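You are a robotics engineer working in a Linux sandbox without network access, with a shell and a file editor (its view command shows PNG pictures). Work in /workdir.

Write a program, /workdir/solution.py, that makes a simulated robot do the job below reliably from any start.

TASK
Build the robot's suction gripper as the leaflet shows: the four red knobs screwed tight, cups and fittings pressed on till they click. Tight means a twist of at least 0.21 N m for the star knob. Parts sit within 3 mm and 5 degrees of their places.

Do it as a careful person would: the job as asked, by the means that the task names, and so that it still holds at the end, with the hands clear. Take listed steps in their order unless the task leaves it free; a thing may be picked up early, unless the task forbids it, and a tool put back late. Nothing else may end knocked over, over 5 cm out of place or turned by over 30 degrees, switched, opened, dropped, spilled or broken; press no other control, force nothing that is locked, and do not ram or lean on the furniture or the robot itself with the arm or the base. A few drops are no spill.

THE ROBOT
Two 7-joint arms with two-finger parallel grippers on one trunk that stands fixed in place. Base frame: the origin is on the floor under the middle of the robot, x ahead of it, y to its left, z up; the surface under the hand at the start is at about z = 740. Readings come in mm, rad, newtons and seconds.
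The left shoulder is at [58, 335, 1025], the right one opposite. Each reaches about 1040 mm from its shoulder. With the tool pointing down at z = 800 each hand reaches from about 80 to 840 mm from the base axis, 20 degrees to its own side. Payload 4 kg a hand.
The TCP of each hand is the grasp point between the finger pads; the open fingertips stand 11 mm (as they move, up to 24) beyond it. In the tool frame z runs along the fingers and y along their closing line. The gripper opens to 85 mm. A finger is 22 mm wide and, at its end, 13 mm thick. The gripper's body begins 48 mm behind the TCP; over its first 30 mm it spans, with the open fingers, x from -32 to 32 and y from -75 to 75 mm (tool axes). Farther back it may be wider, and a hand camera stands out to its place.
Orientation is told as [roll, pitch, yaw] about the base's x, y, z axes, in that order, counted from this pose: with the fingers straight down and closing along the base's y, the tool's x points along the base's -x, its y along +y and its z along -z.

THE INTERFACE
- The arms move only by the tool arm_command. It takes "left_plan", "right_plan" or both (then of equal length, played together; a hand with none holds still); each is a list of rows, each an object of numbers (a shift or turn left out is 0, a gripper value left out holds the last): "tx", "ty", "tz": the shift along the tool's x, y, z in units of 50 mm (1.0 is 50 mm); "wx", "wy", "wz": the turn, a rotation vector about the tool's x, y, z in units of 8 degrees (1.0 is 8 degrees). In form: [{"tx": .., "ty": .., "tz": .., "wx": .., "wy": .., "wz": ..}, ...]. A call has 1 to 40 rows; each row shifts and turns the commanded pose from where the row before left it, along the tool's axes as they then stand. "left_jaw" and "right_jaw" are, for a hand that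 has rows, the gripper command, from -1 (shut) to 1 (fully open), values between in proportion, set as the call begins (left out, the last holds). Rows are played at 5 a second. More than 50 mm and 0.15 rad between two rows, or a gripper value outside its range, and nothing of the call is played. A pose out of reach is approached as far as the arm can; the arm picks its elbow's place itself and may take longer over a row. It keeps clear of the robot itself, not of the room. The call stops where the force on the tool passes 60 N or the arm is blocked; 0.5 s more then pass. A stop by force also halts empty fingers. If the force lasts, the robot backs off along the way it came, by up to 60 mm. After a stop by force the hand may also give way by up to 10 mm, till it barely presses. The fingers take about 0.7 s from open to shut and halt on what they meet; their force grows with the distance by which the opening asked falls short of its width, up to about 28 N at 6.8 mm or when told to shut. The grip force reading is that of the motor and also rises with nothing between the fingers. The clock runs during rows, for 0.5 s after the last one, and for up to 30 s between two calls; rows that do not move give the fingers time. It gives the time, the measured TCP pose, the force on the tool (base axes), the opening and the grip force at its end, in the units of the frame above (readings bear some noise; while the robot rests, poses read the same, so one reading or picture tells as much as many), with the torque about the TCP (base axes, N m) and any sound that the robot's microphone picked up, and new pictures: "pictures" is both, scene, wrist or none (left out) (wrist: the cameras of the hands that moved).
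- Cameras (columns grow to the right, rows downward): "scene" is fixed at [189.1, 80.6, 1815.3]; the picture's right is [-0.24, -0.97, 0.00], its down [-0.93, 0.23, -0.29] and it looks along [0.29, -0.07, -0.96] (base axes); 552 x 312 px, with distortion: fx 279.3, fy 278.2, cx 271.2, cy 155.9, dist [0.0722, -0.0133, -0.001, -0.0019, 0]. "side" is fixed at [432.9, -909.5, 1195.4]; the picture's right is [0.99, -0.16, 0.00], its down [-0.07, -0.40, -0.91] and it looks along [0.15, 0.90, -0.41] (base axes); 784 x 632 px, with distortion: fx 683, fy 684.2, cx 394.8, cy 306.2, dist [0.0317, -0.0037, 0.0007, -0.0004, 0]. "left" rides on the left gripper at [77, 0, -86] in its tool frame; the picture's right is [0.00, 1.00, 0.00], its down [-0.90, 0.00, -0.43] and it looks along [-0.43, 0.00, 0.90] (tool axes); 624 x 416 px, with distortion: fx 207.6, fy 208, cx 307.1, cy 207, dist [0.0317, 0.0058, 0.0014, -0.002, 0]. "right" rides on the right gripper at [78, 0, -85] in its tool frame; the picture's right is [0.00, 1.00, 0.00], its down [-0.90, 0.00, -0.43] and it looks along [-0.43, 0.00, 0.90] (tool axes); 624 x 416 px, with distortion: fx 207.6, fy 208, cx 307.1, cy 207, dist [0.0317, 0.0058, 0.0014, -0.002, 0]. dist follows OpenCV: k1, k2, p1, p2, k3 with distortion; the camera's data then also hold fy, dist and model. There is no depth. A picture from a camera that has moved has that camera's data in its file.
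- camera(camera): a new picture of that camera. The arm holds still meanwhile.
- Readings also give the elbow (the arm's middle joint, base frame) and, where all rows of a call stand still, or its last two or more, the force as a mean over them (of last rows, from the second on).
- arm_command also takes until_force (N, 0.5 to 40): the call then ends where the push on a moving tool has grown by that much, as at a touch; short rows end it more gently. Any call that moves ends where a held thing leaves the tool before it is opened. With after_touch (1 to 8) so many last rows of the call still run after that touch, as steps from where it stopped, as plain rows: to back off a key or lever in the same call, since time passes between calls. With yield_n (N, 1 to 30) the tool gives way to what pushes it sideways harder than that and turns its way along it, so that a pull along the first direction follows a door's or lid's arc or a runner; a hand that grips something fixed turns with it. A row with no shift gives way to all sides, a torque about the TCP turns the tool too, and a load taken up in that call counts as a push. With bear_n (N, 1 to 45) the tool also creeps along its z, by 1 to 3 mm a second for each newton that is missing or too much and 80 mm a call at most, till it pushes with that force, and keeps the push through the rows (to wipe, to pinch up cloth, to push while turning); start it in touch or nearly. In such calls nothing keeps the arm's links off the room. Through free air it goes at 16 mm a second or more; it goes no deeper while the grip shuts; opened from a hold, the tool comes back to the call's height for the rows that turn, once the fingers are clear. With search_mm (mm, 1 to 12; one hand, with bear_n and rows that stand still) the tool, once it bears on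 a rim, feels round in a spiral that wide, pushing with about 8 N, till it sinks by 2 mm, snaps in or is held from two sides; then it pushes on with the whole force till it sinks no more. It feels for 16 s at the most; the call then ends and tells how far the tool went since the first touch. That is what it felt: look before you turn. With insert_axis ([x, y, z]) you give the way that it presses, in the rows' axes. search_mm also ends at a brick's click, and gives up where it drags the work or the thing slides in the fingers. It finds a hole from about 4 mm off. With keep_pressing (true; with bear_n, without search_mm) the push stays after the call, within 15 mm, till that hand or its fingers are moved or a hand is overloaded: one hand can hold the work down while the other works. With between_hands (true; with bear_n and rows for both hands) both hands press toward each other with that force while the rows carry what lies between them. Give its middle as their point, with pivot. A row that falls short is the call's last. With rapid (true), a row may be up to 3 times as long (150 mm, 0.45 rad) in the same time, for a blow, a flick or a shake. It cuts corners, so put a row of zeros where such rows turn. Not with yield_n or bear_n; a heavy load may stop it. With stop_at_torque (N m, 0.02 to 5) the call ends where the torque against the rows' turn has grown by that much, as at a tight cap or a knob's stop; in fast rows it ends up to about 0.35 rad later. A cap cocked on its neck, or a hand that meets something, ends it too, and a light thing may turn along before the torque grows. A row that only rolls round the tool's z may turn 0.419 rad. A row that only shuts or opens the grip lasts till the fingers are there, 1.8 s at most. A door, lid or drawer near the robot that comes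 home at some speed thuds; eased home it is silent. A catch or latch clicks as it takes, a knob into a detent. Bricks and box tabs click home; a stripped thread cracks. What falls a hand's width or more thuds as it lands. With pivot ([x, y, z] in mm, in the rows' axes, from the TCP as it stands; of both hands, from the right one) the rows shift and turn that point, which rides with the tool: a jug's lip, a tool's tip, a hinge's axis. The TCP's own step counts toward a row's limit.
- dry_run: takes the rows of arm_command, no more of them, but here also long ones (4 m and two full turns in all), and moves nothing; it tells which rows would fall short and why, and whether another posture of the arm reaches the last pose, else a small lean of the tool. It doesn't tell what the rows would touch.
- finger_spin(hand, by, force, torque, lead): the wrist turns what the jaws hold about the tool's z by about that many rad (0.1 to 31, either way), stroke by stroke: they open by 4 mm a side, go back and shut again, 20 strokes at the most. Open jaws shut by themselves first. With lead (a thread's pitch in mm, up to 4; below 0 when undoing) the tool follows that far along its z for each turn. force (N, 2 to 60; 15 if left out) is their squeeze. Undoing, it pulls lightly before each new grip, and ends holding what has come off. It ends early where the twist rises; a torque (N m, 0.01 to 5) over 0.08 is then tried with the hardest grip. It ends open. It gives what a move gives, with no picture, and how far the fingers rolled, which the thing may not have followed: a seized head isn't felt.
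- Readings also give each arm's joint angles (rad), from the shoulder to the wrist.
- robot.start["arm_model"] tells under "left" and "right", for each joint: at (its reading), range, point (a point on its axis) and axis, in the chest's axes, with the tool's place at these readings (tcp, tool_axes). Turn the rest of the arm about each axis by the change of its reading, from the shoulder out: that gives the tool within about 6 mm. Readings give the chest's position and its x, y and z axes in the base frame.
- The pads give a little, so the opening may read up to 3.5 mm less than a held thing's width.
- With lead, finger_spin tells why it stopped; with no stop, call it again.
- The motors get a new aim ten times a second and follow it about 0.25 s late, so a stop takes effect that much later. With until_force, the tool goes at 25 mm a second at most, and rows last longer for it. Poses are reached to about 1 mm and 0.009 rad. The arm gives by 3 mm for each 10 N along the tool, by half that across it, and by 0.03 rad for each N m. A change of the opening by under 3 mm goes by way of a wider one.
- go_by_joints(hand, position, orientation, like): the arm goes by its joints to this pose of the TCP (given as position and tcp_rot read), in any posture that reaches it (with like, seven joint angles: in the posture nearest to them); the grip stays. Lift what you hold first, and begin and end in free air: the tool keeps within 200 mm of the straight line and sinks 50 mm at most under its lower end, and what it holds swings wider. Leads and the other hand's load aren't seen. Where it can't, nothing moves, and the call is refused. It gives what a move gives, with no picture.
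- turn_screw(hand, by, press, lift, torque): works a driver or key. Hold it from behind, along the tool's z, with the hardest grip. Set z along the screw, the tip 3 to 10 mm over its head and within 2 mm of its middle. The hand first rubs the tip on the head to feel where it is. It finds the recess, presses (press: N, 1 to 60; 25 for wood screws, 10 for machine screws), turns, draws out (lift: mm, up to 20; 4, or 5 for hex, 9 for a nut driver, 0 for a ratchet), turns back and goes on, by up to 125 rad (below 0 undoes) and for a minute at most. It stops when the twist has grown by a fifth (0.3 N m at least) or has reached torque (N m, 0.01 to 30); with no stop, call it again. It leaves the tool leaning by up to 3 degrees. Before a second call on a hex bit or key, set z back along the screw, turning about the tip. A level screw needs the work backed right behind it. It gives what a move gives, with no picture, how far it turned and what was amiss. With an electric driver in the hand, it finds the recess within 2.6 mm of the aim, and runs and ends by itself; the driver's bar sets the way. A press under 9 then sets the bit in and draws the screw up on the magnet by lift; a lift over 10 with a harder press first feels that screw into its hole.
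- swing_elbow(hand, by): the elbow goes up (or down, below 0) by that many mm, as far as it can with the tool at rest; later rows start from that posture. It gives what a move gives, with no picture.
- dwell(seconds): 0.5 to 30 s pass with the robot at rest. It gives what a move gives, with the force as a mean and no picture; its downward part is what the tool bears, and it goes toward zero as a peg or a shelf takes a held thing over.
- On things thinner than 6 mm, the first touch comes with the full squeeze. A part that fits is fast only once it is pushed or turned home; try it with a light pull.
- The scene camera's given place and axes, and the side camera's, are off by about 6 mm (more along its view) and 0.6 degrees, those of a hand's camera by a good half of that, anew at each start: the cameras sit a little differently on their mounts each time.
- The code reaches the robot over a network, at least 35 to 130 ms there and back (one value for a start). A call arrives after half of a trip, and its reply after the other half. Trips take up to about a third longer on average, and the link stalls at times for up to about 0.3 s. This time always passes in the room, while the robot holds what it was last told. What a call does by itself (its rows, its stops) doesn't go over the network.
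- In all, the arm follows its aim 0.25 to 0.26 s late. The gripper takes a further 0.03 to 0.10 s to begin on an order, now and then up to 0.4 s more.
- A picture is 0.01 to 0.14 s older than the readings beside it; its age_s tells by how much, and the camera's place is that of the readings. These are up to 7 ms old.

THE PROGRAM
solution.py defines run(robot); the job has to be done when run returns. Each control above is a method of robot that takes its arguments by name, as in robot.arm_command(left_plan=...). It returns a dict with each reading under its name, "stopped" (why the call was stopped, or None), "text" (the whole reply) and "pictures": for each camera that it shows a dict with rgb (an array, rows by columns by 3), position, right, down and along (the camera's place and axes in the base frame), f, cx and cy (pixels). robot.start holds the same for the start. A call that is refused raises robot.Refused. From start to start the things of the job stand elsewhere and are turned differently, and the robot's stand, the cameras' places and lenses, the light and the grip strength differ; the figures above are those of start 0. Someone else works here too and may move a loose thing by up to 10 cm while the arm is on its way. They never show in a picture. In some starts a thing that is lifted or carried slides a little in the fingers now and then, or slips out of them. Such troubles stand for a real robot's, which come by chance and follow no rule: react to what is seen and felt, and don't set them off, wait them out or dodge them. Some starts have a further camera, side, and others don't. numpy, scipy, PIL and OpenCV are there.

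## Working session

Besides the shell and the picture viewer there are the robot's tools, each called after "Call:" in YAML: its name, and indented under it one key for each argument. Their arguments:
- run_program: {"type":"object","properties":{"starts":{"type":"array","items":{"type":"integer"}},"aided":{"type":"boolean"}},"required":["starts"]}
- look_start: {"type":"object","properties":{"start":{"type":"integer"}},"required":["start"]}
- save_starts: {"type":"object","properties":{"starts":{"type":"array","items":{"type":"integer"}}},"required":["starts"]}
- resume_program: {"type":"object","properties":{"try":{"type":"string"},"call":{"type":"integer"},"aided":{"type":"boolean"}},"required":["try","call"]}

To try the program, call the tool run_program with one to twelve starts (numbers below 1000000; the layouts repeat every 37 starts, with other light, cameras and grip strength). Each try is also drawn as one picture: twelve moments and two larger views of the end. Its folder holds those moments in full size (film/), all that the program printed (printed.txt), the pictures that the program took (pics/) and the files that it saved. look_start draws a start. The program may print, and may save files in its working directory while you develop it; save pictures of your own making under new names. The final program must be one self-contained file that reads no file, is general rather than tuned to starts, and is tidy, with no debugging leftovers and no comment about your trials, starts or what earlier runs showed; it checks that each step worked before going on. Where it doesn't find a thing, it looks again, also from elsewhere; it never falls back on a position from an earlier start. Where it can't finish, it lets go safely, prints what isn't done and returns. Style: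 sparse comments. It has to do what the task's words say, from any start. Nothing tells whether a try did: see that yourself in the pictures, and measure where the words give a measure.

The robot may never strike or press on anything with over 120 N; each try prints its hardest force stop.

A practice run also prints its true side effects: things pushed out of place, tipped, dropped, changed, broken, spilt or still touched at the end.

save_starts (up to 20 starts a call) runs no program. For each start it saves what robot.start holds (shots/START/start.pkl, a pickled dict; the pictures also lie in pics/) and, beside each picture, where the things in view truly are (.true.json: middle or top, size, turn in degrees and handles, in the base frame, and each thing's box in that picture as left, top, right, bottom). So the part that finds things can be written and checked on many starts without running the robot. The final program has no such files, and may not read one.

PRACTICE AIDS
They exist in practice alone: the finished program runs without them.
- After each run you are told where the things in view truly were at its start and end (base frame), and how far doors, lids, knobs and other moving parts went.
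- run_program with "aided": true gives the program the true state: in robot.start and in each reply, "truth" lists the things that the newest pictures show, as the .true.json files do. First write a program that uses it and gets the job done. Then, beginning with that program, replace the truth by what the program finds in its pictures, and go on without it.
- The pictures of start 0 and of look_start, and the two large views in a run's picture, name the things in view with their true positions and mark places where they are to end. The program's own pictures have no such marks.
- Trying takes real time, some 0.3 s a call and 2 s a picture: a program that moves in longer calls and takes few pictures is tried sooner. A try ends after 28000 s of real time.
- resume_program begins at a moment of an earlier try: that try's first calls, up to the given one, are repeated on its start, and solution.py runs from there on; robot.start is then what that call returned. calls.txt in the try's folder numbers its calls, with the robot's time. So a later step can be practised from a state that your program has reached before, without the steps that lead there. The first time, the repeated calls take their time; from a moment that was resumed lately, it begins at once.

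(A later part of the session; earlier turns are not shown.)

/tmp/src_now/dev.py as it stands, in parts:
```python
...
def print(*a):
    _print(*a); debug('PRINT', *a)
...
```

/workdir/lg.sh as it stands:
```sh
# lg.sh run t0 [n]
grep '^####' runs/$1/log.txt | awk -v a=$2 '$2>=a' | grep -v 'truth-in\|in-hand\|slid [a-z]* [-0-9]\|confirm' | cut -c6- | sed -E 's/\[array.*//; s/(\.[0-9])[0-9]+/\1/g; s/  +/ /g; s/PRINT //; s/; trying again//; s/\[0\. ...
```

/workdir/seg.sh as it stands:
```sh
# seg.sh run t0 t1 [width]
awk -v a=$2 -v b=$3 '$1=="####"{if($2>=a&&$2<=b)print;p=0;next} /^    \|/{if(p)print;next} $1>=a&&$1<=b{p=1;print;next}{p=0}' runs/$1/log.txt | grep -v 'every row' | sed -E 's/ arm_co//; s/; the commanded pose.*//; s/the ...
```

Call:
run_program:
  starts: [236,237,238,240,241,242,245,246,247,248,249,250]
  aided: true

```text
start 236: the program ran to its end; ended at 1339 s after 627 calls; force stops 0; side effects: none; picture: runs/039_start236/film.png
truly, at the start (base frame, mm): gripper boom middle [474.0, 255.0, 755.0], turned 83.0 degrees; gripper boom middle [379.0, 160.0, 755.0], turned 160.0 degrees; gripper boom middle [579.0, 361.0, 755.0], turned -85.0 degrees; gripper boom middle [571.0, 221.0, 755.0], turned -90.0 degrees; star knob middle [311.0, 36.0, 750.0], turned -177.0 degrees; bellows cup middle [403.0, 23.0, 755.0], turned 50.0 degrees; star knob middle [502.0, 123.0, 750.0], turned -84.0 degrees; bellows cup middle [467.0, -124.0, 755.0], turned -72.0 degrees; star knob middle [664.0, 156.0, 750.0], turned -125.0 degrees; bellows cup middle [707.0, 28.0, 755.0], turned 114.0 degrees; star knob middle [385.0, 345.0, 750.0], turned 174.0 degrees; bellows cup middle [618.0, 94.0, 755.0], turned 0.0 degrees; vacuum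 filter middle [395.0, -58.0, 761.0], turned -5.0 degrees; vacuum ejector middle [585.0, -330.0, 760.0], turned 16.0 degrees; exhaust silencer middle [404.0, 97.0, 759.0], turned 164.0 degrees; panel sensor middle [549.0, -174.0, 763.0], turned 25.0 degrees
truly, at the end (base frame, mm): gripper boom middle [430.0, 80.0, 815.0], turned 135.0 degrees; gripper boom middle [589.0, -79.0, 815.0], turned -45.0 degrees; gripper boom middle [431.0, -79.0, 815.0], turned -135.0 degrees; gripper boom middle [589.0, 79.0, 815.0], turned 45.0 degrees; star knob middle [457.0, 53.0, 826.0], turned 174.0 degrees; bellows cup middle [404.0, -106.0, 836.0], turned 51.0 degrees; star knob middle [563.0, 53.0, 826.0], turned -127.0 degrees; bellows cup middle [617.0, -106.0, 836.0], turned -146.0 degrees; star knob middle [563.0, -53.0, 826.0], turned -131.0 degrees; bellows cup middle [616.0, 106.0, 836.0], turned 114.0 degrees; star knob middle [457.0, -53.0, 826.0], turned 89.0 degrees; bellows cup middle [403.0, 107.0, 836.0], turned -44.0 degrees; vacuum filter middle [570.0, 0.0, 821.0], turned 40.0 degrees; vacuum ejector middle [510.0, 0.0, 821.0], turned -90.0 degrees; exhaust silencer middle [510.0, -18.0, 851.0], turned 148.0 degrees; panel sensor middle [450.0, 0.0, 824.0], turned 40.0 degrees
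the ejector slid in the fingers; trying again.
The gripper is built.
real 1436 sim 1339 cpu 83

start 237: the program ran to its end; ended at 1689 s after 806 calls; force stops 0; side effects: none; picture: runs/039_start237/film.png
truly, at the start (base frame, mm): gripper boom middle [571.0, 322.0, 755.0], turned -152.0 degrees; gripper boom middle [782.0, 118.0, 755.0], turned -74.0 degrees; gripper boom middle [782.0, 279.0, 755.0], turned -99.0 degrees; gripper boom middle [681.0, 204.0, 755.0], turned 53.0 degrees; star knob middle [493.0, 45.0, 750.0], turned -23.0 degrees; bellows cup middle [573.0, -387.0, 755.0], turned 152.0 degrees; star knob middle [691.0, 81.0, 750.0], turned -164.0 degrees; bellows cup middle [502.0, -35.0, 755.0], turned 112.0 degrees; star knob middle [526.0, 111.0, 750.0], turned -91.0 degrees; bellows cup middle [741.0, -395.0, 755.0], turned -28.0 degrees; star knob middle [449.0, 144.0, 750.0], turned -85.0 degrees; bellows cup middle [591.0, -190.0, 755.0], turned 173.0 degrees; vacuum filter middle [438.0, -389.0, 761.0], turned 120.0 degrees; vacuum ejector middle [730.0, -300.0, 760.0], turned 81.0 degrees; exhaust silencer middle [527.0, -334.0, 759.0], turned 175.0 degrees; panel sensor middle [507.0, -234.0, 763.0], turned 150.0 degrees
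truly, at the end (base frame, mm): gripper boom middle [689.0, -129.0, 815.0], turned -45.0 degrees; gripper boom middle [530.0, -130.0, 815.0], turned -135.0 degrees; gripper boom middle [531.0, 28.0, 815.0], turned 135.0 degrees; gripper boom middle [689.0, 30.0, 815.0], turned 45.0 degrees; star knob middle [557.0, -103.0, 826.0], turned -73.0 degrees; bellows cup middle [717.0, -156.0, 836.0], turned -177.0 degrees; star knob middle [557.0, 3.0, 826.0], turned -177.0 degrees; bellows cup middle [503.0, -157.0, 836.0], turned 126.0 degrees; star knob middle [663.0, 3.0, 826.0], turned -130.0 degrees; bellows cup middle [504.0, 56.0, 836.0], turned 32.0 degrees; star knob middle [663.0, -103.0, 826.0], turned -123.0 degrees; bellows cup middle [717.0, 57.0, 836.0], turned -142.0 degrees; vacuum filter middle [670.0, -50.0, 821.0], turned -180.0 degrees; vacuum ejector middle [610.0, -50.0, 821.0], turned -90.0 degrees; exhaust silencer middle [610.0, -68.0, 851.0], turned 179.0 degrees; panel sensor middle [550.0, -50.0, 824.0], turned 149.0 degrees
the boom slipped out of the fingers; trying again.
the boom slipped out of the fingers; trying again.
the cup slid in the fingers; trying again.
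the cup did not click; trying again.
the filter is not as it was; trying again.
the ejector slipped out of the fingers; trying again.
The gripper is built.
real 1810 sim 1689 cpu 141

start 238: the program ran to its end; ended at 2326 s after 1109 calls; force stops 0; side effects: none; picture: runs/039_start238/film.png
truly, at the start (base frame, mm): gripper boom middle [677.0, 254.0, 755.0], turned 101.0 degrees; gripper boom middle [756.0, -17.0, 755.0], turned -28.0 degrees; gripper boom middle [577.0, 285.0, 755.0], turned 5.0 degrees; gripper boom middle [655.0, 88.0, 755.0], turned 10.0 degrees; star knob middle [606.0, 156.0, 750.0], turned -173.0 degrees; bellows cup middle [502.0, -399.0, 755.0], turned -154.0 degrees; star knob middle [679.0, 155.0, 750.0], turned 25.0 degrees; bellows cup middle [695.0, -95.0, 755.0], turned 72.0 degrees; star knob middle [731.0, -208.0, 750.0], turned -22.0 degrees; bellows cup middle [494.0, -482.0, 755.0], turned 114.0 degrees; star knob middle [798.0, -97.0, 750.0], turned -25.0 degrees; bellows cup middle [781.0, -273.0, 755.0], turned 117.0 degrees; vacuum filter middle [809.0, -165.0, 761.0], turned -14.0 degrees; vacuum ejector middle [770.0, -392.0, 760.0], turned 67.0 degrees; exhaust silencer middle [538.0, -265.0, 759.0], turned -28.0 degrees; panel sensor middle [554.0, -559.0, 763.0], turned 59.0 degrees
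truly, at the end (base frame, mm): gripper boom middle [690.0, -20.0, 815.0], turned 45.0 degrees; gripper boom middle [531.0, -179.0, 815.0], turned -135.0 degrees; gripper boom middle [530.0, -21.0, 815.0], turned 135.0 degrees; gripper boom middle [689.0, -179.0, 815.0], turned -45.0 degrees; star knob middle [557.0, -47.0, 826.0], turned 169.0 degrees; bellows cup middle [717.0, 7.0, 836.0], turned 179.0 degrees; star knob middle [663.0, -47.0, 826.0], turned -9.0 degrees; bellows cup middle [716.0, -206.0, 836.0], turned 53.0 degrees; star knob middle [557.0, -153.0, 826.0], turned -12.0 degrees; bellows cup middle [503.0, 7.0, 836.0], turned 131.0 degrees; star knob middle [663.0, -153.0, 826.0], turned 11.0 degrees; bellows cup middle [503.0, -206.0, 836.0], turned 148.0 degrees; vacuum filter middle [670.0, -100.0, 821.0], turned 42.0 degrees; vacuum ejector middle [610.0, -100.0, 821.0], turned -90.0 degrees; exhaust silencer middle [610.0, -118.0, 851.0], turned 18.0 degrees; panel sensor middle [550.0, -100.0, 824.0], turned 77.0 degrees
the boom is not as it was; trying again.
the cup did not click; trying again.
the cup slid in the fingers; trying again.
the cup slid in the fingers; trying again.
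the cup slid in the fingers; trying again.
the cup slipped out of the fingers; trying again.
the cup slipped out of the fingers; trying again.
the sensor slid in the fingers; trying again.
The gripper is built.
real 2267 sim 2326 cpu 210

start 240: the program ran to its end; ended at 1394 s after 620 calls; force stops 0; side effects: none; picture: runs/039_start240/film.png
truly, at the start (base frame, mm): gripper boom middle [414.0, 174.0, 755.0], turned 84.0 degrees; gripper boom middle [468.0, 36.0, 755.0], turned 175.0 degrees; gripper boom middle [563.0, 99.0, 755.0], turned 21.0 degrees; gripper boom middle [666.0, -54.0, 755.0], turned -8.0 degrees; star knob middle [707.0, 57.0, 750.0], turned -136.0 degrees; bellows cup middle [520.0, -620.0, 755.0], turned -154.0 degrees; star knob middle [553.0, 229.0, 750.0], turned -175.0 degrees; bellows cup middle [535.0, -52.0, 755.0], turned -165.0 degrees; star knob middle [411.0, -161.0, 750.0], turned -5.0 degrees; bellows cup middle [690.0, -143.0, 755.0], turned -143.0 degrees; star knob middle [854.0, 165.0, 750.0], turned -168.0 degrees; bellows cup middle [477.0, -501.0, 755.0], turned 21.0 degrees; vacuum filter middle [413.0, -328.0, 761.0], turned -9.0 degrees; vacuum ejector middle [504.0, -274.0, 760.0], turned -90.0 degrees; exhaust silencer middle [550.0, -268.0, 759.0], turned -124.0 degrees; panel sensor middle [626.0, -444.0, 763.0], turned 11.0 degrees
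truly, at the end (base frame, mm): gripper boom middle [481.0, -71.0, 815.0], turned 135.0 degrees; gripper boom middle [639.0, -229.0, 815.0], turned -45.0 degrees; gripper boom middle [639.0, -71.0, 815.0], turned 45.0 degrees; gripper boom middle [481.0, -229.0, 815.0], turned -135.0 degrees; star knob middle [613.0, -97.0, 826.0], turned -122.0 degrees; bellows cup middle [454.0, -44.0, 836.0], turned -78.0 degrees; star knob middle [507.0, -97.0, 826.0], turned 177.0 degrees; bellows cup middle [454.0, -257.0, 836.0], turned 179.0 degrees; star knob middle [613.0, -203.0, 826.0], turned 114.0 degrees; bellows cup middle [667.0, -44.0, 836.0], turned -114.0 degrees; star knob middle [507.0, -203.0, 826.0], turned 162.0 degrees; bellows cup middle [667.0, -256.0, 836.0], turned 51.0 degrees; vacuum filter middle [620.0, -150.0, 821.0], turned 36.0 degrees; vacuum ejector middle [560.0, -150.0, 821.0], turned -90.0 degrees; exhaust silencer middle [560.0, -168.0, 851.0], turned -21.0 degrees; panel sensor middle [500.0, -150.0, 824.0], turned 56.0 degrees
the knob is not as it was; trying again.
The gripper is built.
real 1387 sim 1394 cpu 74

start 241: the program ran to its end; ended at 1401 s after 636 calls; force stops 0; side effects: none; picture: runs/039_start241/film.png
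truly, at the start (base frame, mm): gripper boom middle [760.0, 301.0, 755.0], turned 174.0 degrees; gripper boom middle [601.0, 224.0, 755.0], turned 55.0 degrees; gripper boom middle [746.0, -55.0, 755.0], turned -90.0 degrees; gripper boom middle [826.0, 175.0, 755.0], turned 116.0 degrees; star knob middle [719.0, 130.0, 750.0], turned -175.0 degrees; bellows cup middle [494.0, -508.0, 755.0], turned 109.0 degrees; star knob middle [494.0, 25.0, 750.0], turned -178.0 degrees; bellows cup middle [595.0, -506.0, 755.0], turned 14.0 degrees; star knob middle [422.0, 129.0, 750.0], turned -64.0 degrees; bellows cup middle [481.0, -251.0, 755.0], turned -41.0 degrees; star knob middle [553.0, 41.0, 750.0], turned -125.0 degrees; bellows cup middle [667.0, -246.0, 755.0], turned -159.0 degrees; vacuum filter middle [621.0, -313.0, 761.0], turned 147.0 degrees; vacuum ejector middle [779.0, -441.0, 760.0], turned 6.0 degrees; exhaust silencer middle [465.0, -159.0, 759.0], turned 69.0 degrees; panel sensor middle [758.0, -208.0, 763.0], turned 28.0 degrees
truly, at the end (base frame, mm): gripper boom middle [530.0, -21.0, 815.0], turned 136.0 degrees; gripper boom middle [689.0, -21.0, 815.0], turned 45.0 degrees; gripper boom middle [690.0, -180.0, 815.0], turned -45.0 degrees; gripper boom middle [530.0, -179.0, 815.0], turned -135.0 degrees; star knob middle [557.0, -47.0, 826.0], turned 163.0 degrees; bellows cup middle [502.0, 6.0, 836.0], turned 169.0 degrees; star knob middle [557.0, -153.0, 826.0], turned 153.0 degrees; bellows cup middle [502.0, -207.0, 836.0], turned 60.0 degrees; star knob middle [663.0, -153.0, 826.0], turned -116.0 degrees; bellows cup middle [717.0, -207.0, 836.0], turned -71.0 degrees; star knob middle [663.0, -47.0, 826.0], turned -56.0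 degrees; bellows cup middle [716.0, 7.0, 836.0], turned 173.0 degrees; vacuum filter middle [670.0, -100.0, 821.0], turned -151.0 degrees; vacuum ejector middle [610.0, -100.0, 821.0], turned -90.0 degrees; exhaust silencer middle [610.0, -118.0, 851.0], turned 110.0 degrees; panel sensor middle [550.0, -100.0, 824.0], turned 59.0 degrees
the boom is not as it was; trying again.
the filter slid in the fingers; trying again.
The gripper is built.
real 1501 sim 1401 cpu 90

start 242: the program ran to its end; ended at 1320 s after 605 calls; force stops 0; side effects: none; picture: runs/039_start242/film.png
truly, at the start (base frame, mm): gripper boom middle [426.0, 162.0, 755.0], turned -97.0 degrees; gripper boom middle [517.0, 221.0, 755.0], turned -51.0 degrees; gripper boom middle [713.0, 209.0, 755.0], turned 119.0 degrees; gripper boom middle [594.0, 386.0, 755.0], turned -164.0 degrees; star knob middle [489.0, 135.0, 750.0], turned -21.0 degrees; bellows cup middle [530.0, -397.0, 755.0], turned -77.0 degrees; star knob middle [621.0, 295.0, 750.0], turned 66.0 degrees; bellows cup middle [545.0, -510.0, 755.0], turned 90.0 degrees; star knob middle [627.0, 222.0, 750.0], turned 106.0 degrees; bellows cup middle [357.0, 45.0, 755.0], turned -161.0 degrees; star knob middle [664.0, -109.0, 750.0], turned 124.0 degrees; bellows cup middle [683.0, -213.0, 755.0], turned 125.0 degrees; vacuum filter middle [492.0, -253.0, 761.0], turned -138.0 degrees; vacuum ejector middle [453.0, -159.0, 760.0], turned -96.0 degrees; exhaust silencer middle [384.0, -112.0, 759.0], turned 174.0 degrees; panel sensor middle [581.0, -282.0, 763.0], turned 179.0 degrees
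truly, at the end (base frame, mm): gripper boom middle [589.0, -79.0, 815.0], turned -45.0 degrees; gripper boom middle [589.0, 78.0, 815.0], turned 45.0 degrees; gripper boom middle [430.0, 79.0, 815.0], turned 135.0 degrees; gripper boom middle [431.0, -79.0, 815.0], turned -135.0 degrees; star knob middle [563.0, 53.0, 826.0], turned -22.0 degrees; bellows cup middle [403.0, -106.0, 836.0], turned -10.0 degrees; star knob middle [457.0, -53.0, 826.0], turned 54.0 degrees; bellows cup middle [403.0, 107.0, 836.0], turned 164.0 degrees; star knob middle [457.0, 53.0, 826.0], turned 54.0 degrees; bellows cup middle [617.0, 106.0, 836.0], turned 168.0 degrees; star knob middle [563.0, -53.0, 826.0], turned -112.0 degrees; bellows cup middle [617.0, -106.0, 836.0], turned 140.0 degrees; vacuum filter middle [570.0, 0.0, 821.0], turned -93.0 degrees; vacuum ejector middle [510.0, 0.0, 821.0], turned -90.0 degrees; exhaust silencer middle [510.0, -18.0, 851.0], turned -171.0 degrees; panel sensor middle [450.0, 0.0, 824.0], turned -151.0 degrees
the cup is not as it was; trying again.
the ejector slid in the fingers; trying again.
The gripper is built.
real 1363 sim 1320 cpu 80

start 245: the program ran to its end; ended at 1311 s after 609 calls; force stops 0; side effects: none; picture: runs/039_start245/film.png
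truly, at the start (base frame, mm): gripper boom middle [392.0, 221.0, 755.0], turned -91.0 degrees; gripper boom middle [562.0, 171.0, 755.0], turned 91.0 degrees; gripper boom middle [662.0, 368.0, 755.0], turned 86.0 degrees; gripper boom middle [432.0, 360.0, 755.0], turned -79.0 degrees; star knob middle [459.0, 476.0, 750.0], turned -8.0 degrees; bellows cup middle [503.0, 93.0, 755.0], turned 137.0 degrees; star knob middle [673.0, 185.0, 750.0], turned -51.0 degrees; bellows cup middle [367.0, -195.0, 755.0], turned -124.0 degrees; star knob middle [702.0, 124.0, 750.0], turned -16.0 degrees; bellows cup middle [501.0, -86.0, 755.0], turned 108.0 degrees; star knob middle [681.0, -146.0, 750.0], turned 132.0 degrees; bellows cup middle [509.0, -184.0, 755.0], turned 8.0 degrees; vacuum filter middle [650.0, -201.0, 761.0], turned -53.0 degrees; vacuum ejector middle [686.0, -326.0, 760.0], turned -20.0 degrees; exhaust silencer middle [520.0, -352.0, 759.0], turned -132.0 degrees; panel sensor middle [431.0, -184.0, 763.0], turned -38.0 degrees
truly, at the end (base frame, mm): gripper boom middle [589.0, -78.0, 815.0], turned -45.0 degrees; gripper boom middle [590.0, 80.0, 815.0], turned 45.0 degrees; gripper boom middle [431.0, -79.0, 815.0], turned -134.0 degrees; gripper boom middle [430.0, 80.0, 815.0], turned 135.0 degrees; star knob middle [457.0, -53.0, 826.0], turned -97.0 degrees; bellows cup middle [403.0, 107.0, 836.0], turned 137.0 degrees; star knob middle [457.0, 53.0, 826.0], turned -70.0 degrees; bellows cup middle [617.0, 107.0, 836.0], turned -153.0 degrees; star knob middle [563.0, 53.0, 826.0], turned -3.0 degrees; bellows cup middle [404.0, -107.0, 836.0], turned 108.0 degrees; star knob middle [563.0, -53.0, 826.0], turned -109.0 degrees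; bellows cup middle [617.0, -106.0, 836.0], turned 11.0 degrees; vacuum filter middle [570.0, 0.0, 821.0], turned 7.0 degrees; vacuum ejector middle [510.0, 0.0, 821.0], turned -90.0 degrees; exhaust silencer middle [510.0, -18.0, 851.0], turned -76.0 degrees; panel sensor middle [450.0, 0.0, 824.0], turned -54.0 degrees
the cup slid in the fingers; trying again.
The gripper is built.
real 1380 sim 1311 cpu 73

start 246: the program ran to its end; ended at 1213 s after 576 calls; force stops 0; side effects: none; picture: runs/039_start246/film.png
truly, at the start (base frame, mm): gripper boom middle [538.0, 432.0, 755.0], turned 84.0 degrees; gripper boom middle [324.0, 349.0, 755.0], turned -56.0 degrees; gripper boom middle [342.0, 233.0, 755.0], turned 37.0 degrees; gripper boom middle [596.0, 304.0, 755.0], turned 26.0 degrees; star knob middle [271.0, 157.0, 750.0], turned -127.0 degrees; bellows cup middle [451.0, -62.0, 755.0], turned -13.0 degrees; star knob middle [625.0, -8.0, 750.0], turned -170.0 degrees; bellows cup middle [533.0, -143.0, 755.0], turned 91.0 degrees; star knob middle [498.0, 276.0, 750.0], turned 104.0 degrees; bellows cup middle [585.0, -289.0, 755.0], turned -97.0 degrees; star knob middle [319.0, 499.0, 750.0], turned -13.0 degrees; bellows cup middle [277.0, -124.0, 755.0], turned 26.0 degrees; vacuum filter middle [533.0, 83.0, 761.0], turned 49.0 degrees; vacuum ejector middle [391.0, -156.0, 760.0], turned 1.0 degrees; exhaust silencer middle [365.0, -287.0, 759.0], turned -104.0 degrees; panel sensor middle [431.0, -203.0, 763.0], turned 172.0 degrees
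truly, at the end (base frame, mm): gripper boom middle [490.0, 21.0, 815.0], turned -45.0 degrees; gripper boom middle [331.0, 21.0, 815.0], turned -135.0 degrees; gripper boom middle [331.0, 179.0, 815.0], turned 135.0 degrees; gripper boom middle [490.0, 179.0, 815.0], turned 45.0 degrees; star knob middle [357.0, 153.0, 826.0], turned -178.0 degrees; bellows cup middle [517.0, 207.0, 836.0], turned 47.0 degrees; star knob middle [463.0, 47.0, 826.0], turned 167.0 degrees; bellows cup middle [517.0, -7.0, 836.0], turned 106.0 degrees; star knob middle [463.0, 153.0, 826.0], turned 73.0 degrees; bellows cup middle [304.0, -6.0, 836.0], turned -52.0 degrees; star knob middle [357.0, 47.0, 826.0], turned -86.0 degrees; bellows cup middle [303.0, 206.0, 836.0], turned 71.0 degrees; vacuum filter middle [470.0, 100.0, 821.0], turned 94.0 degrees; vacuum ejector middle [410.0, 100.0, 821.0], turned -90.0 degrees; exhaust silencer middle [410.0, 82.0, 851.0], turned -77.0 degrees; panel sensor middle [350.0, 100.0, 824.0], turned -173.0 degrees
the boom slipped out of the fingers; trying again.
The gripper is built.
real 1300 sim 1212 cpu 73

start 247: the program ran to its end; ended at 1464 s after 677 calls; force stops 0; side effects: none; picture: runs/039_start247/film.png
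truly, at the start (base frame, mm): gripper boom middle [435.0, 237.0, 755.0], turned 36.0 degrees; gripper boom middle [617.0, 225.0, 755.0], turned 104.0 degrees; gripper boom middle [734.0, 203.0, 755.0], turned -42.0 degrees; gripper boom middle [543.0, 95.0, 755.0], turned 164.0 degrees; star knob middle [452.0, 36.0, 750.0], turned -131.0 degrees; bellows cup middle [464.0, -343.0, 755.0], turned -69.0 degrees; star knob middle [773.0, -32.0, 750.0], turned 36.0 degrees; bellows cup middle [462.0, -75.0, 755.0], turned -83.0 degrees; star knob middle [657.0, -41.0, 750.0], turned 63.0 degrees; bellows cup middle [556.0, -248.0, 755.0], turned -70.0 degrees; star knob middle [442.0, 155.0, 750.0], turned 74.0 degrees; bellows cup middle [479.0, -230.0, 755.0], turned -131.0 degrees; vacuum filter middle [737.0, -475.0, 761.0], turned -103.0 degrees; vacuum ejector middle [543.0, -479.0, 760.0], turned 50.0 degrees; exhaust silencer middle [461.0, -285.0, 759.0], turned 116.0 degrees; panel sensor middle [719.0, -418.0, 763.0], turned -30.0 degrees
truly, at the end (base frame, mm): gripper boom middle [639.0, -179.0, 815.0], turned -45.0 degrees; gripper boom middle [481.0, -21.0, 815.0], turned 135.0 degrees; gripper boom middle [639.0, -21.0, 815.0], turned 45.0 degrees; gripper boom middle [481.0, -179.0, 815.0], turned -135.0 degrees; star knob middle [507.0, -47.0, 826.0], turned -159.0 degrees; bellows cup middle [666.0, -206.0, 836.0], turned -85.0 degrees; star knob middle [507.0, -153.0, 826.0], turned 30.0 degrees; bellows cup middle [454.0, -207.0, 836.0], turned -68.0 degrees; star knob middle [613.0, -153.0, 826.0], turned 67.0 degrees; bellows cup middle [666.0, 6.0, 836.0], turned -100.0 degrees; star knob middle [613.0, -47.0, 826.0], turned 49.0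 degrees; bellows cup middle [453.0, 7.0, 836.0], turned -116.0 degrees; vacuum filter middle [620.0, -100.0, 821.0], turned -28.0 degrees; vacuum ejector middle [560.0, -100.0, 821.0], turned -90.0 degrees; exhaust silencer middle [560.0, -118.0, 851.0], turned 101.0 degrees; panel sensor middle [500.0, -100.0, 824.0], turned 15.0 degrees
the knob is not as it was; trying again.
The gripper is built.
real 1482 sim 1464 cpu 87

start 248: the program ran to its end; ended at 1287 s after 607 calls; force stops 0; side effects: none; picture: runs/039_start248/film.png
truly, at the start (base frame, mm): gripper boom middle [364.0, 475.0, 755.0], turned -54.0 degrees; gripper boom middle [489.0, 425.0, 755.0], turned 108.0 degrees; gripper boom middle [509.0, 233.0, 755.0], turned -10.0 degrees; gripper boom middle [710.0, 374.0, 755.0], turned 144.0 degrees; star knob middle [407.0, 158.0, 750.0], turned -50.0 degrees; bellows cup middle [776.0, -224.0, 755.0], turned -63.0 degrees; star knob middle [368.0, 305.0, 750.0], turned -91.0 degrees; bellows cup middle [422.0, 21.0, 755.0], turned -152.0 degrees; star knob middle [607.0, 219.0, 750.0], turned 62.0 degrees; bellows cup middle [535.0, -95.0, 755.0], turned -56.0 degrees; star knob middle [361.0, 225.0, 750.0], turned 175.0 degrees; bellows cup middle [599.0, -266.0, 755.0], turned -107.0 degrees; vacuum filter middle [638.0, -76.0, 761.0], turned -96.0 degrees; vacuum ejector middle [642.0, -167.0, 760.0], turned -161.0 degrees; exhaust silencer middle [410.0, -185.0, 759.0], turned 151.0 degrees; panel sensor middle [357.0, -423.0, 763.0], turned -128.0 degrees
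truly, at the end (base frame, mm): gripper boom middle [431.0, 130.0, 815.0], turned 135.0 degrees; gripper boom middle [589.0, -30.0, 815.0], turned -45.0 degrees; gripper boom middle [590.0, 129.0, 815.0], turned 45.0 degrees; gripper boom middle [431.0, -29.0, 815.0], turned -135.0 degrees; star knob middle [457.0, -3.0, 826.0], turned -66.0 degrees; bellows cup middle [403.0, 157.0, 836.0], turned -137.0 degrees; star knob middle [457.0, 103.0, 826.0], turned -132.0 degrees; bellows cup middle [404.0, -56.0, 836.0], turned -150.0 degrees; star knob middle [563.0, 103.0, 826.0], turned 71.0 degrees; bellows cup middle [618.0, 157.0, 836.0], turned 4.0 degrees; star knob middle [563.0, -3.0, 826.0], turned -134.0 degrees; bellows cup middle [617.0, -57.0, 836.0], turned -93.0 degrees; vacuum filter middle [570.0, 50.0, 821.0], turned -53.0 degrees; vacuum ejector middle [510.0, 50.0, 821.0], turned -90.0 degrees; exhaust silencer middle [510.0, 32.0, 851.0], turned 170.0 degrees; panel sensor middle [450.0, 50.0, 824.0], turned -68.0 degrees
the filter is not as it was; trying again.
The gripper is built.
real 1344 sim 1287 cpu 72

start 249: the program ran to its end; ended at 1261 s after 608 calls; force stops 0; side effects: none; picture: runs/039_start249/film.png
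truly, at the start (base frame, mm): gripper boom middle [410.0, 302.0, 755.0], turned 16.0 degrees; gripper boom middle [458.0, 511.0, 755.0], turned 48.0 degrees; gripper boom middle [355.0, 538.0, 755.0], turned 94.0 degrees; gripper boom middle [668.0, 389.0, 755.0], turned -76.0 degrees; star knob middle [557.0, 343.0, 750.0], turned -61.0 degrees; bellows cup middle [568.0, 48.0, 755.0], turned -116.0 degrees; star knob middle [388.0, -58.0, 750.0], turned 7.0 degrees; bellows cup middle [550.0, -32.0, 755.0], turned 44.0 degrees; star knob middle [626.0, 232.0, 750.0], turned 136.0 degrees; bellows cup middle [528.0, 173.0, 755.0], turned -11.0 degrees; star knob middle [360.0, 422.0, 750.0], turned 164.0 degrees; bellows cup middle [366.0, 230.0, 755.0], turned -157.0 degrees; vacuum filter middle [292.0, -129.0, 761.0], turned -141.0 degrees; vacuum ejector middle [290.0, 96.0, 760.0], turned 86.0 degrees; exhaust silencer middle [461.0, -65.0, 759.0], turned 45.0 degrees; panel sensor middle [461.0, -355.0, 763.0], turned 129.0 degrees
truly, at the end (base frame, mm): gripper boom middle [489.0, 178.0, 815.0], turned 45.0 degrees; gripper boom middle [330.0, 21.0, 815.0], turned -135.0 degrees; gripper boom middle [331.0, 179.0, 815.0], turned 135.0 degrees; gripper boom middle [489.0, 21.0, 815.0], turned -45.0 degrees; star knob middle [357.0, 47.0, 826.0], turned -67.0 degrees; bellows cup middle [304.0, 206.0, 836.0], turned -147.0 degrees; star knob middle [463.0, 47.0, 826.0], turned -5.0 degrees; bellows cup middle [516.0, -7.0, 836.0], turned 44.0 degrees; star knob middle [463.0, 153.0, 826.0], turned 179.0 degrees; bellows cup middle [302.0, -7.0, 836.0], turned -71.0 degrees; star knob middle [357.0, 153.0, 826.0], turned 113.0 degrees; bellows cup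 middle [516.0, 206.0, 836.0], turned -84.0 degrees; vacuum filter middle [470.0, 100.0, 821.0], turned -127.0 degrees; vacuum ejector middle [410.0, 100.0, 821.0], turned -90.0 degrees; exhaust silencer middle [410.0, 82.0, 851.0], turned 77.0 degrees; panel sensor middle [350.0, 100.0, 824.0], turned 102.0 degrees
the sensor slipped out of the fingers; trying again.
the sensor was not gripped; trying again.
The gripper is built.
real 1308 sim 1260 cpu 72

start 250: the program ran to its end; ended at 1540 s after 709 calls; force stops 0; side effects: none; picture: runs/039_start250/film.png
truly, at the start (base frame, mm): gripper boom middle [469.0, 149.0, 755.0], turned -100.0 degrees; gripper boom middle [602.0, 389.0, 755.0], turned 40.0 degrees; gripper boom middle [738.0, 127.0, 755.0], turned 81.0 degrees; gripper boom middle [650.0, 224.0, 755.0], turned 4.0 degrees; star knob middle [563.0, 86.0, 750.0], turned 12.0 degrees; bellows cup middle [698.0, -170.0, 755.0], turned -149.0 degrees; star knob middle [439.0, 338.0, 750.0], turned 130.0 degrees; bellows cup middle [463.0, -406.0, 755.0], turned 140.0 degrees; star knob middle [769.0, -3.0, 750.0], turned 148.0 degrees; bellows cup middle [411.0, -8.0, 755.0], turned -55.0 degrees; star knob middle [679.0, -35.0, 750.0], turned 7.0 degrees; bellows cup middle [510.0, -270.0, 755.0], turned -26.0 degrees; vacuum filter middle [574.0, -209.0, 761.0], turned 44.0 degrees; vacuum ejector middle [583.0, -484.0, 760.0], turned -52.0 degrees; exhaust silencer middle [520.0, -487.0, 759.0], turned -169.0 degrees; panel sensor middle [418.0, -322.0, 763.0], turned 101.0 degrees
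truly, at the end (base frame, mm): gripper boom middle [640.0, -130.0, 815.0], turned -45.0 degrees; gripper boom middle [481.0, 28.0, 815.0], turned 135.0 degrees; gripper boom middle [639.0, 28.0, 815.0], turned 44.0 degrees; gripper boom middle [481.0, -129.0, 815.0], turned -135.0 degrees; star knob middle [613.0, 3.0, 826.0], turned -10.0 degrees; bellows cup middle [454.0, -157.0, 836.0], turned -134.0 degrees; star knob middle [613.0, -103.0, 826.0], turned 111.0 degrees; bellows cup middle [454.0, 56.0, 836.0], turned -159.0 degrees; star knob middle [507.0, 3.0, 826.0], turned 116.0 degrees; bellows cup middle [667.0, 56.0, 836.0], turned -85.0 degrees; star knob middle [507.0, -103.0, 826.0], turned 57.0 degrees; bellows cup middle [667.0, -157.0, 836.0], turned -10.0 degrees; vacuum filter middle [620.0, -50.0, 821.0], turned 44.0 degrees; vacuum ejector middle [560.0, -50.0, 821.0], turned -90.0 degrees; exhaust silencer middle [560.0, -68.0, 851.0], turned -122.0 degrees; panel sensor middle [500.0, -50.0, 824.0], turned 131.0 degrees
the boom slipped out of the fingers; trying again.
the boom slipped out of the fingers; trying again.
the boom slipped out of the fingers; trying again.
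the ejector slipped out of the fingers; trying again.
The gripper is built.
real 1645 sim 1540 cpu 137
```

```bash
cd /workdir; grep -v ' ok ' s1a.txt | cut -c1-200; wc -l s1a.txt; grep -c '\[' s1a.txt; python q50.py | grep ' 039 '; sh lg.sh 039_start238 1150 200 | grep -v 'mounted\|^[0-9]* pick\|settle' | head -90
```

```text
37 s1a.txt
0
boom 039 246 340 [  8. 233.  51.] [  0. 245.   9.] 14
boom 039 237 184 [165. 193.  53.] [172. 168.   9.] 25
boom 039 237 143 [141. 425.  56.] [156. 392.   9.] 36
boom 039 250 273 [-44. 207. 133.] [-29. 224.   9.] 22
boom 039 250 313 [-17. 172. 135.] [ 19. 264.  11.] 98
boom 039 250 586 [109. 306. 135.] [101. 314.   9.] 11
cup 039 238 1739 [ -18. -305.   54.] [ -56. -352.   15.] 60
cup 039 238 1820 [106. 109. 143.] [-49. 128.  15.] 156
ejector 039 250 1417 [  60. -160.  103.] [  59. -173.   20.] 13
ejector 039 237 1476 [  68. -107.  173.] [  97. -271.   12.] 166
sensor 039 249 1125 [  60. -204.   62.] [  66. -297.   10.] 92
1184 > knob [-4.0 255.9 10.] blocked 0
1214 touch [0.1 -0.4 -0.1] [-0.3 1.2 0.5]
1337 > knob [-9.5 -248.9 10.] blocked 0
1367 touch [0.1 -0.1 0.2] [-0.1 0.5 0.1]
1479 > cup [171.1 -173.4 15.] blocked 0
1504 touch [0.2 -0.9 9.0] [-0.7 0.3 0.6]
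1511 press [1.4 4.5 -1.0] 0
1513 press [4.9 7.1 -1.3] 0
1515 press [11.5 12.0 -4.1] 0
1517 cup did not click.
1541 > cup [60.6 238.0 15.] blocked 0
1570 cup slid in the fingers.
1600 > cup [-107.5 -299.3 15.] blocked 0
1632 cup slid in the fingers.
1657 > cup [15.3 250.4 15.] blocked 0
1688 cup slid in the fingers.
1715 > cup [-114.9 -382.5 15.] blocked 0
1739 forget cup [-115.8 -382.9 15.]
1739 cup slipped out of the fingers.
1745 found cup [-55.7 -352.1 15.2] 0.5
1753 > cup [-47.3 -349.5 15.2] blocked 1
1794 > cup [114.7 274.8 15.] blocked 0
1820 forget cup [114.4 275.2 15.]
1820 cup slipped out of the fingers.
1836 found cup [-49.1 127.7 15.] 0.3
1847 > cup [-47.6 128.4 15.] blocked 1
1898 > cup [-58.9 475.3 15.2] blocked 1
1937 > cup [16.9 324.4 15.] blocked 0
1964 touch [-0.5 -0.7 9.7] [-0.4 0.6 0.2]
1968 press [0.9 1.1 -0.3] 1
1972 > cup [-85.3 226.2 15.] blocked 0
2006 touch [0.1 -0.0 -0.0] [0.5 -0.2 0.1]
2011 > cup [-59.5 -349.2 15.] blocked 0
2035 touch [-0.2 0.3 7.9] [-1.2 -0.4 0.3]
2038 press [-1.3 0.5 -0.1] 1
2042 > cup [-53.4 399.6 15.] blocked 0
2074 touch [-0.2 -0.6 0.0] [0.3 0.8 2.6]
2079 > filter [65.3 -323.3 21.] blocked 0
2110 touch [-0.3 -0.4 -0.] [0.2 -0.8 0.4]
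2114 > ejector [160.1 -291.1 20.5] blocked 0
2151 touch [-0.0 0.9 8.8] [-0.4 -1.3 0.5]
2154 press [0.2 -2.0 -0.1] 1
2159 > silencer [-71.1 -164.3 19.] blocked 0
2184 touch [-0.0 -0.2 4.3] [0.8 -0.5 0.1]
2191 push [0.8 -0.7 1.0] [0.2 0.5 0.8] 1
2198 > sensor [-56.1 -459.5 23.5] blocked 0
2217 sensor slid in the fingers.
2228 forget sensor [-34.6 225.8 23.5]
2234 found sensor [-43.0 255.8 9.9] 0.1
2242 > sensor [-33.1 230.4 9.9] blocked 1
2291 > sensor [-33.9 224.0 23.5] blocked 0
2316 touch [0.2 -0.5 -0.] [0. -0.2 -0.1]
2326 The gripper is built.
2326 real 2267 sim 2326 cpu 210
```

```bash
cd /workdir; sh seg.sh 039_start238 1490 1541 210; for r in 039_start237 038_start230; do t=$(grep 'PRINT the cup did not click' runs/$r/log.txt | head -1 | cut -d' ' -f2); echo $r $t; sh seg.sh $r $((t-28)) $((t+1)) 200 | grep '####\||'; done
```

```text
1491.0 r n5 {'until_force': 6} p[779.9,-273.8,773.6] r[-0.002,0.204,-3.142] F[-1.5,-0.7,0.3] Tz0.02 w53.3 v109
1492.2 r n1 {'right_jaw': -1.0} p[779.9,-273.7,773.7] r[-0.001,0.206,-3.142] F[-0.6,0.9,0.7] Tz0.02 w38.9 v109
1493.3 r n2 {'pictures': 'wrist'} p[779.9,-273.7,773.7] r[-0.001,0.206,-3.142] F[0.6,0.0,0.6] Tz-0.03 w38.9 v109
#### 1493 in-hand cup match 0.99 [ 0.32 -0.    0.07] miss [-0.04 -0.3   0.14]
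1494.9 r n2 {'until_force': 8} p[780.1,-272.8,794.3] r[-0.001,0.206,-3.142] F[0.7,-0.4,-0.2] Tz0.01 w38.9 v110
1498.4 r n14 {} p[715.5,7.1,883.0] r[-0.002,0.202,-2.616] F[0.2,0.3,-0.7] Tz-0.01 w38.8 v110
1499.4 r n2 {'pictures': 'wrist'} p[715.6,7.0,882.8] r[-0.002,0.2,-2.616] F[0.3,-0.5,-0.2] Tz-0.03 w38.8 v110
#### 1499 slid cup -0.7484916687011718
#### 1499 truth-in-hand (tool axes) [ 1.2   1.24 -1.71]
1500.7 r n2 {'until_force': 5} p[714.7,4.5,873.8] r[-0.002,0.202,-2.616] F[-0.9,-0.2,-0.4] Tz0.01 w38.8 v111
1501.5 r n1 {'until_force': 5} p[714.8,4.7,870.5] r[-0.002,0.2,-2.616] F[0.2,0.3,-0.5] Tz0.02 w38.8 v111
1502.2 r n1 {'until_force': 5} p[715.0,4.5,867.4] r[-0.002,0.202,-2.616] F[0.2,0.7,0.4] Tz-0.02 w38.8 v111
1503.1 r n1 {} p[715.1,4.5,867.4] r[-0.002,0.2,-2.616] F[-0.5,0.6,0.3] Tz0.02 w38.8 v111
1504.3 r n6 {'until_force': 5} p[715.3,4.4,863.8] r[-0.002,0.202,-2.616] F[-0.7,0.3,0.6] Tz0.02 w38.8 v111
    | stopped in row 3 : TOUCH
#### 1504 touch [ 0.26 -0.96  9.09] [-0.7  0.3  0.6]
1511.2 r n6 {'bear_n': 22,'search_mm': 4} p[716.5,9.9,853.7] r[-0.009,0.192,-2.623] F[-0.6,-0.5,2.7] Tz0.0 w38.8 v111
    | the right tool went since the first touch: [0.9,5.3,-9.8]
    | stopped in row 6 : it sank and bears again,or is held from two sides
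#### 1511 press [ 1.46  4.54 -1.01] 0
1513.0 r n6 {'bear_n': 24} p[720.0,12.5,853.4] r[-0.013,0.204,-2.623] F[-9.1,-4.2,20.8] Tz-0.07 w38.8 v111
#### 1513 press [ 4.96  7.14 -1.31] 0
1514.8 r n6 {'bear_n': 35} p[726.6,17.4,850.6] r[-0.009,0.223,-2.621] F[-3.1,-0.7,29.5] Tz-0.03 w38.8 v111
#### 1515 press [11.56 12.04 -4.11] 0
1516.7 r n4 {'until_force': 10} p[724.5,15.8,852.8] r[-0.01,0.197,-2.622] F[2.1,3.2,-1.8] Tz0.01 w38.8 v111
#### 1517 PRINT the cup did not click; trying again.
1519.7 r n11 {} p[673.3,148.3,802.3] r[-0.002,0.199,-2.363] F[-0.5,0.5,1.5] Tz0.0 w38.8 v111
1520.7 r n2 {'pictures': 'wrist'} p[672.4,147.8,799.4] r[0.0,0.195,-2.361] F[0.2,-0.1,-0.6] Tz0.0 w38.8 v111
#### 1521 slid cup -4.140493011474609
#### 1521 truth-in-hand (tool axes) [-4.38  2.43 -6.28]
1522.3 r n3 {'until_force': 3} p[674.5,148.8,786.1] r[-0.004,0.203,-2.354] F[-0.1,0.0,0.8] Tz0.02 w38.8 v112
1524.3 r n7 {'until_force': 3} p[674.6,148.5,771.0] r[-0.004,0.201,-2.354] F[0.2,0.5,0.4] Tz0.0 w38.8 v112
    | stopped in row 7 : TOUCH
1525.3 r n1 {'right_jaw': 0.26} p[674.5,148.4,770.8] r[-0.004,0.201,-2.354] F[-1.5,0.4,0.3] Tz0.02 w54.2 v112
1527.1 r n3 {'until_force': 8} p[670.7,143.9,801.0] r[-0.002,0.203,-2.354] F[-0.2,0.0,0.4] Tz0.03 w54.2 v112
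1527.9 r n1 {} p[666.5,139.9,823.4] r[-0.004,0.203,-2.354] F[-0.3,-1.0,-0.1] Tz0.0 w54.2 v112
1528.9 r n2 {'pictures': 'wrist'} p[666.8,140.0,823.9] r[-0.004,0.201,-2.354] F[0.7,0.3,-0.1] Tz-0.02 w54.2 v112
1532.7 r n13 {} p[619.9,72.9,838.7] r[0.014,-0.01,-0.897] F[0.9,0.2,0.2] Tz0.0 w54.2 v113
1533.9 r n1 {'right_jaw': 1.0} p[620.1,72.7,839.2] r[0.007,-0.012,-0.899] F[-0.9,-0.6,-0.8] Tz-0.02 w85.4 v113
1534.9 r n2 {'pictures': 'wrist'} p[620.1,72.7,839.0] r[0.007,-0.012,-0.899] F[0.2,-0.6,-0.2] Tz-0.02 w85.4 v113
1540.0 r n20 {} p[638.0,58.2,849.7] r[0.0,0.002,2.815] F[0.7,0.5,0.2] Tz0.0 w85.4 v114
1541.0 r n2 {'pictures': 'wrist'} p[638.2,58.4,850.6] r[0.0,0.003,2.819] F[-0.4,0.3,0.1] Tz-0.03 w85.4 v114
#### 1541 settle cup 3761.956694989281 3051.939520166491 3766.9765191379347 [0. 0. 1.] [0.   0.02 1.  ] [array([   0.98,   1.  ,2147.59]),array([   0.97,   1.  ,1792.78])]
#### 1541 step cup cup [ 60.63 238.08  15.  ] blocked 0
039_start237 1319
#### 1294 in-hand cup match 0.98 [-0.19  0.    0.  ] miss [ 0.23 -0.46  1.54]
#### 1302 slid cup -1.7475746773384713
#### 1302 truth-in-hand (tool axes) [ 0.75  2.01 -2.29]
    | stopped in row 5 : TOUCH
#### 1308 touch [ 1.04 -0.34  8.7 ] [-0.8  0.1  1. ]
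    | the right tool went since the first touch: [-2.9,3.1,-9.5]
    | stopped in row 6 : it sank and bears again,or is held from two sides
#### 1314 press [-1.96  3.06 -0.9 ] 0
#### 1316 press [-0.96  4.06 -1.5 ] 0
#### 1318 press [-0.36  4.96 -1.7 ] 0
    | stopped in row 2 : TOUCH
#### 1319 PRINT the cup did not click; trying again.
038_start230 1046
#### 1022 in-hand cup match 0.98 [-0.73  0.    0.  ] miss [ 0.51 -1.08 -1.86]
#### 1028 slid cup -1.1676414425556476
#### 1028 truth-in-hand (tool axes) [ 0.48 -1.74 -0.89]
    | stopped in row 3 : TOUCH
#### 1033 touch [0.5  0.84 9.1 ] [-0.3 -0.9  0.6]
    | the right tool went since the first touch: [0.8,-5.3,-10.8]
    | stopped in row 6 : it sank and bears again,or is held from two sides
#### 1041 press [ 1.5  -4.46 -2.1 ] 0
#### 1043 press [ 4.1  -2.86 -3.1 ] 0
#### 1044 press [  5.3    0.44 -15.1 ] 0
    | stopped in row 2 : TOUCH
#### 1046 PRINT the cup did not click; trying again.
```

```bash
cd /workdir; cat > q51.py <<'E'
import glob,re,numpy as np,collections
out=collections.defaultdict(list)
for d in sorted(glob.glob('runs/*/log.txt')):
    r=d.split('/')[1]
    if int(r[:3])<22: continue
    seq=[];kind=None
    for l in open(d):
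        if not l.startswith('####'): continue
        w=l.split()
        if w[2]=='pick': kind=w[3]
        m=re.match(r'#### (\d+) press \[(.*?)\] (\d)',l)
        if m: seq.append((np.array(m[2].split(),float),int(m[3]),int(m[1])))
        elif seq:
            out[kind,len(seq),seq[-1][1]].append((r,seq));seq=[]
for k in sorted(out):
    v=out[k];print(k,len(v),'drift p50/p95/max',np.round(np.percentile([np.hypot(*s[0][0][:2]) for _,s in v],[50,95,100]),1))
    if k[1]>1 or k[2]==0:
        for r,s in v: print('    ',r,s[0][2],[np.round(x[0],1).tolist() for x in s])
E
python q51.py
```

```text
('cup', 1, 1) 104 drift p50/p95/max [1.2 1.9 2.4]
('cup', 3, 0) 3 drift p50/p95/max [4.7 4.8 4.8]
     038_start230 1041 [[1.5, -4.5, -2.1], [4.1, -2.9, -3.1], [5.3, 0.4, -15.1]]
     039_start237 1314 [[-2.0, 3.1, -0.9], [-1.0, 4.1, -1.5], [-0.4, 5.0, -1.7]]
     039_start238 1511 [[1.5, 4.5, -1.0], [5.0, 7.1, -1.3], [11.6, 12.0, -4.1]]
('ejector', 1, 1) 49 drift p50/p95/max [1.7 2.2 2.4]
('filter', 1, 1) 18 drift p50/p95/max [1.  1.4 1.6]
('sensor', 1, 1) 5 drift p50/p95/max [0.3 0.8 0.9]
```

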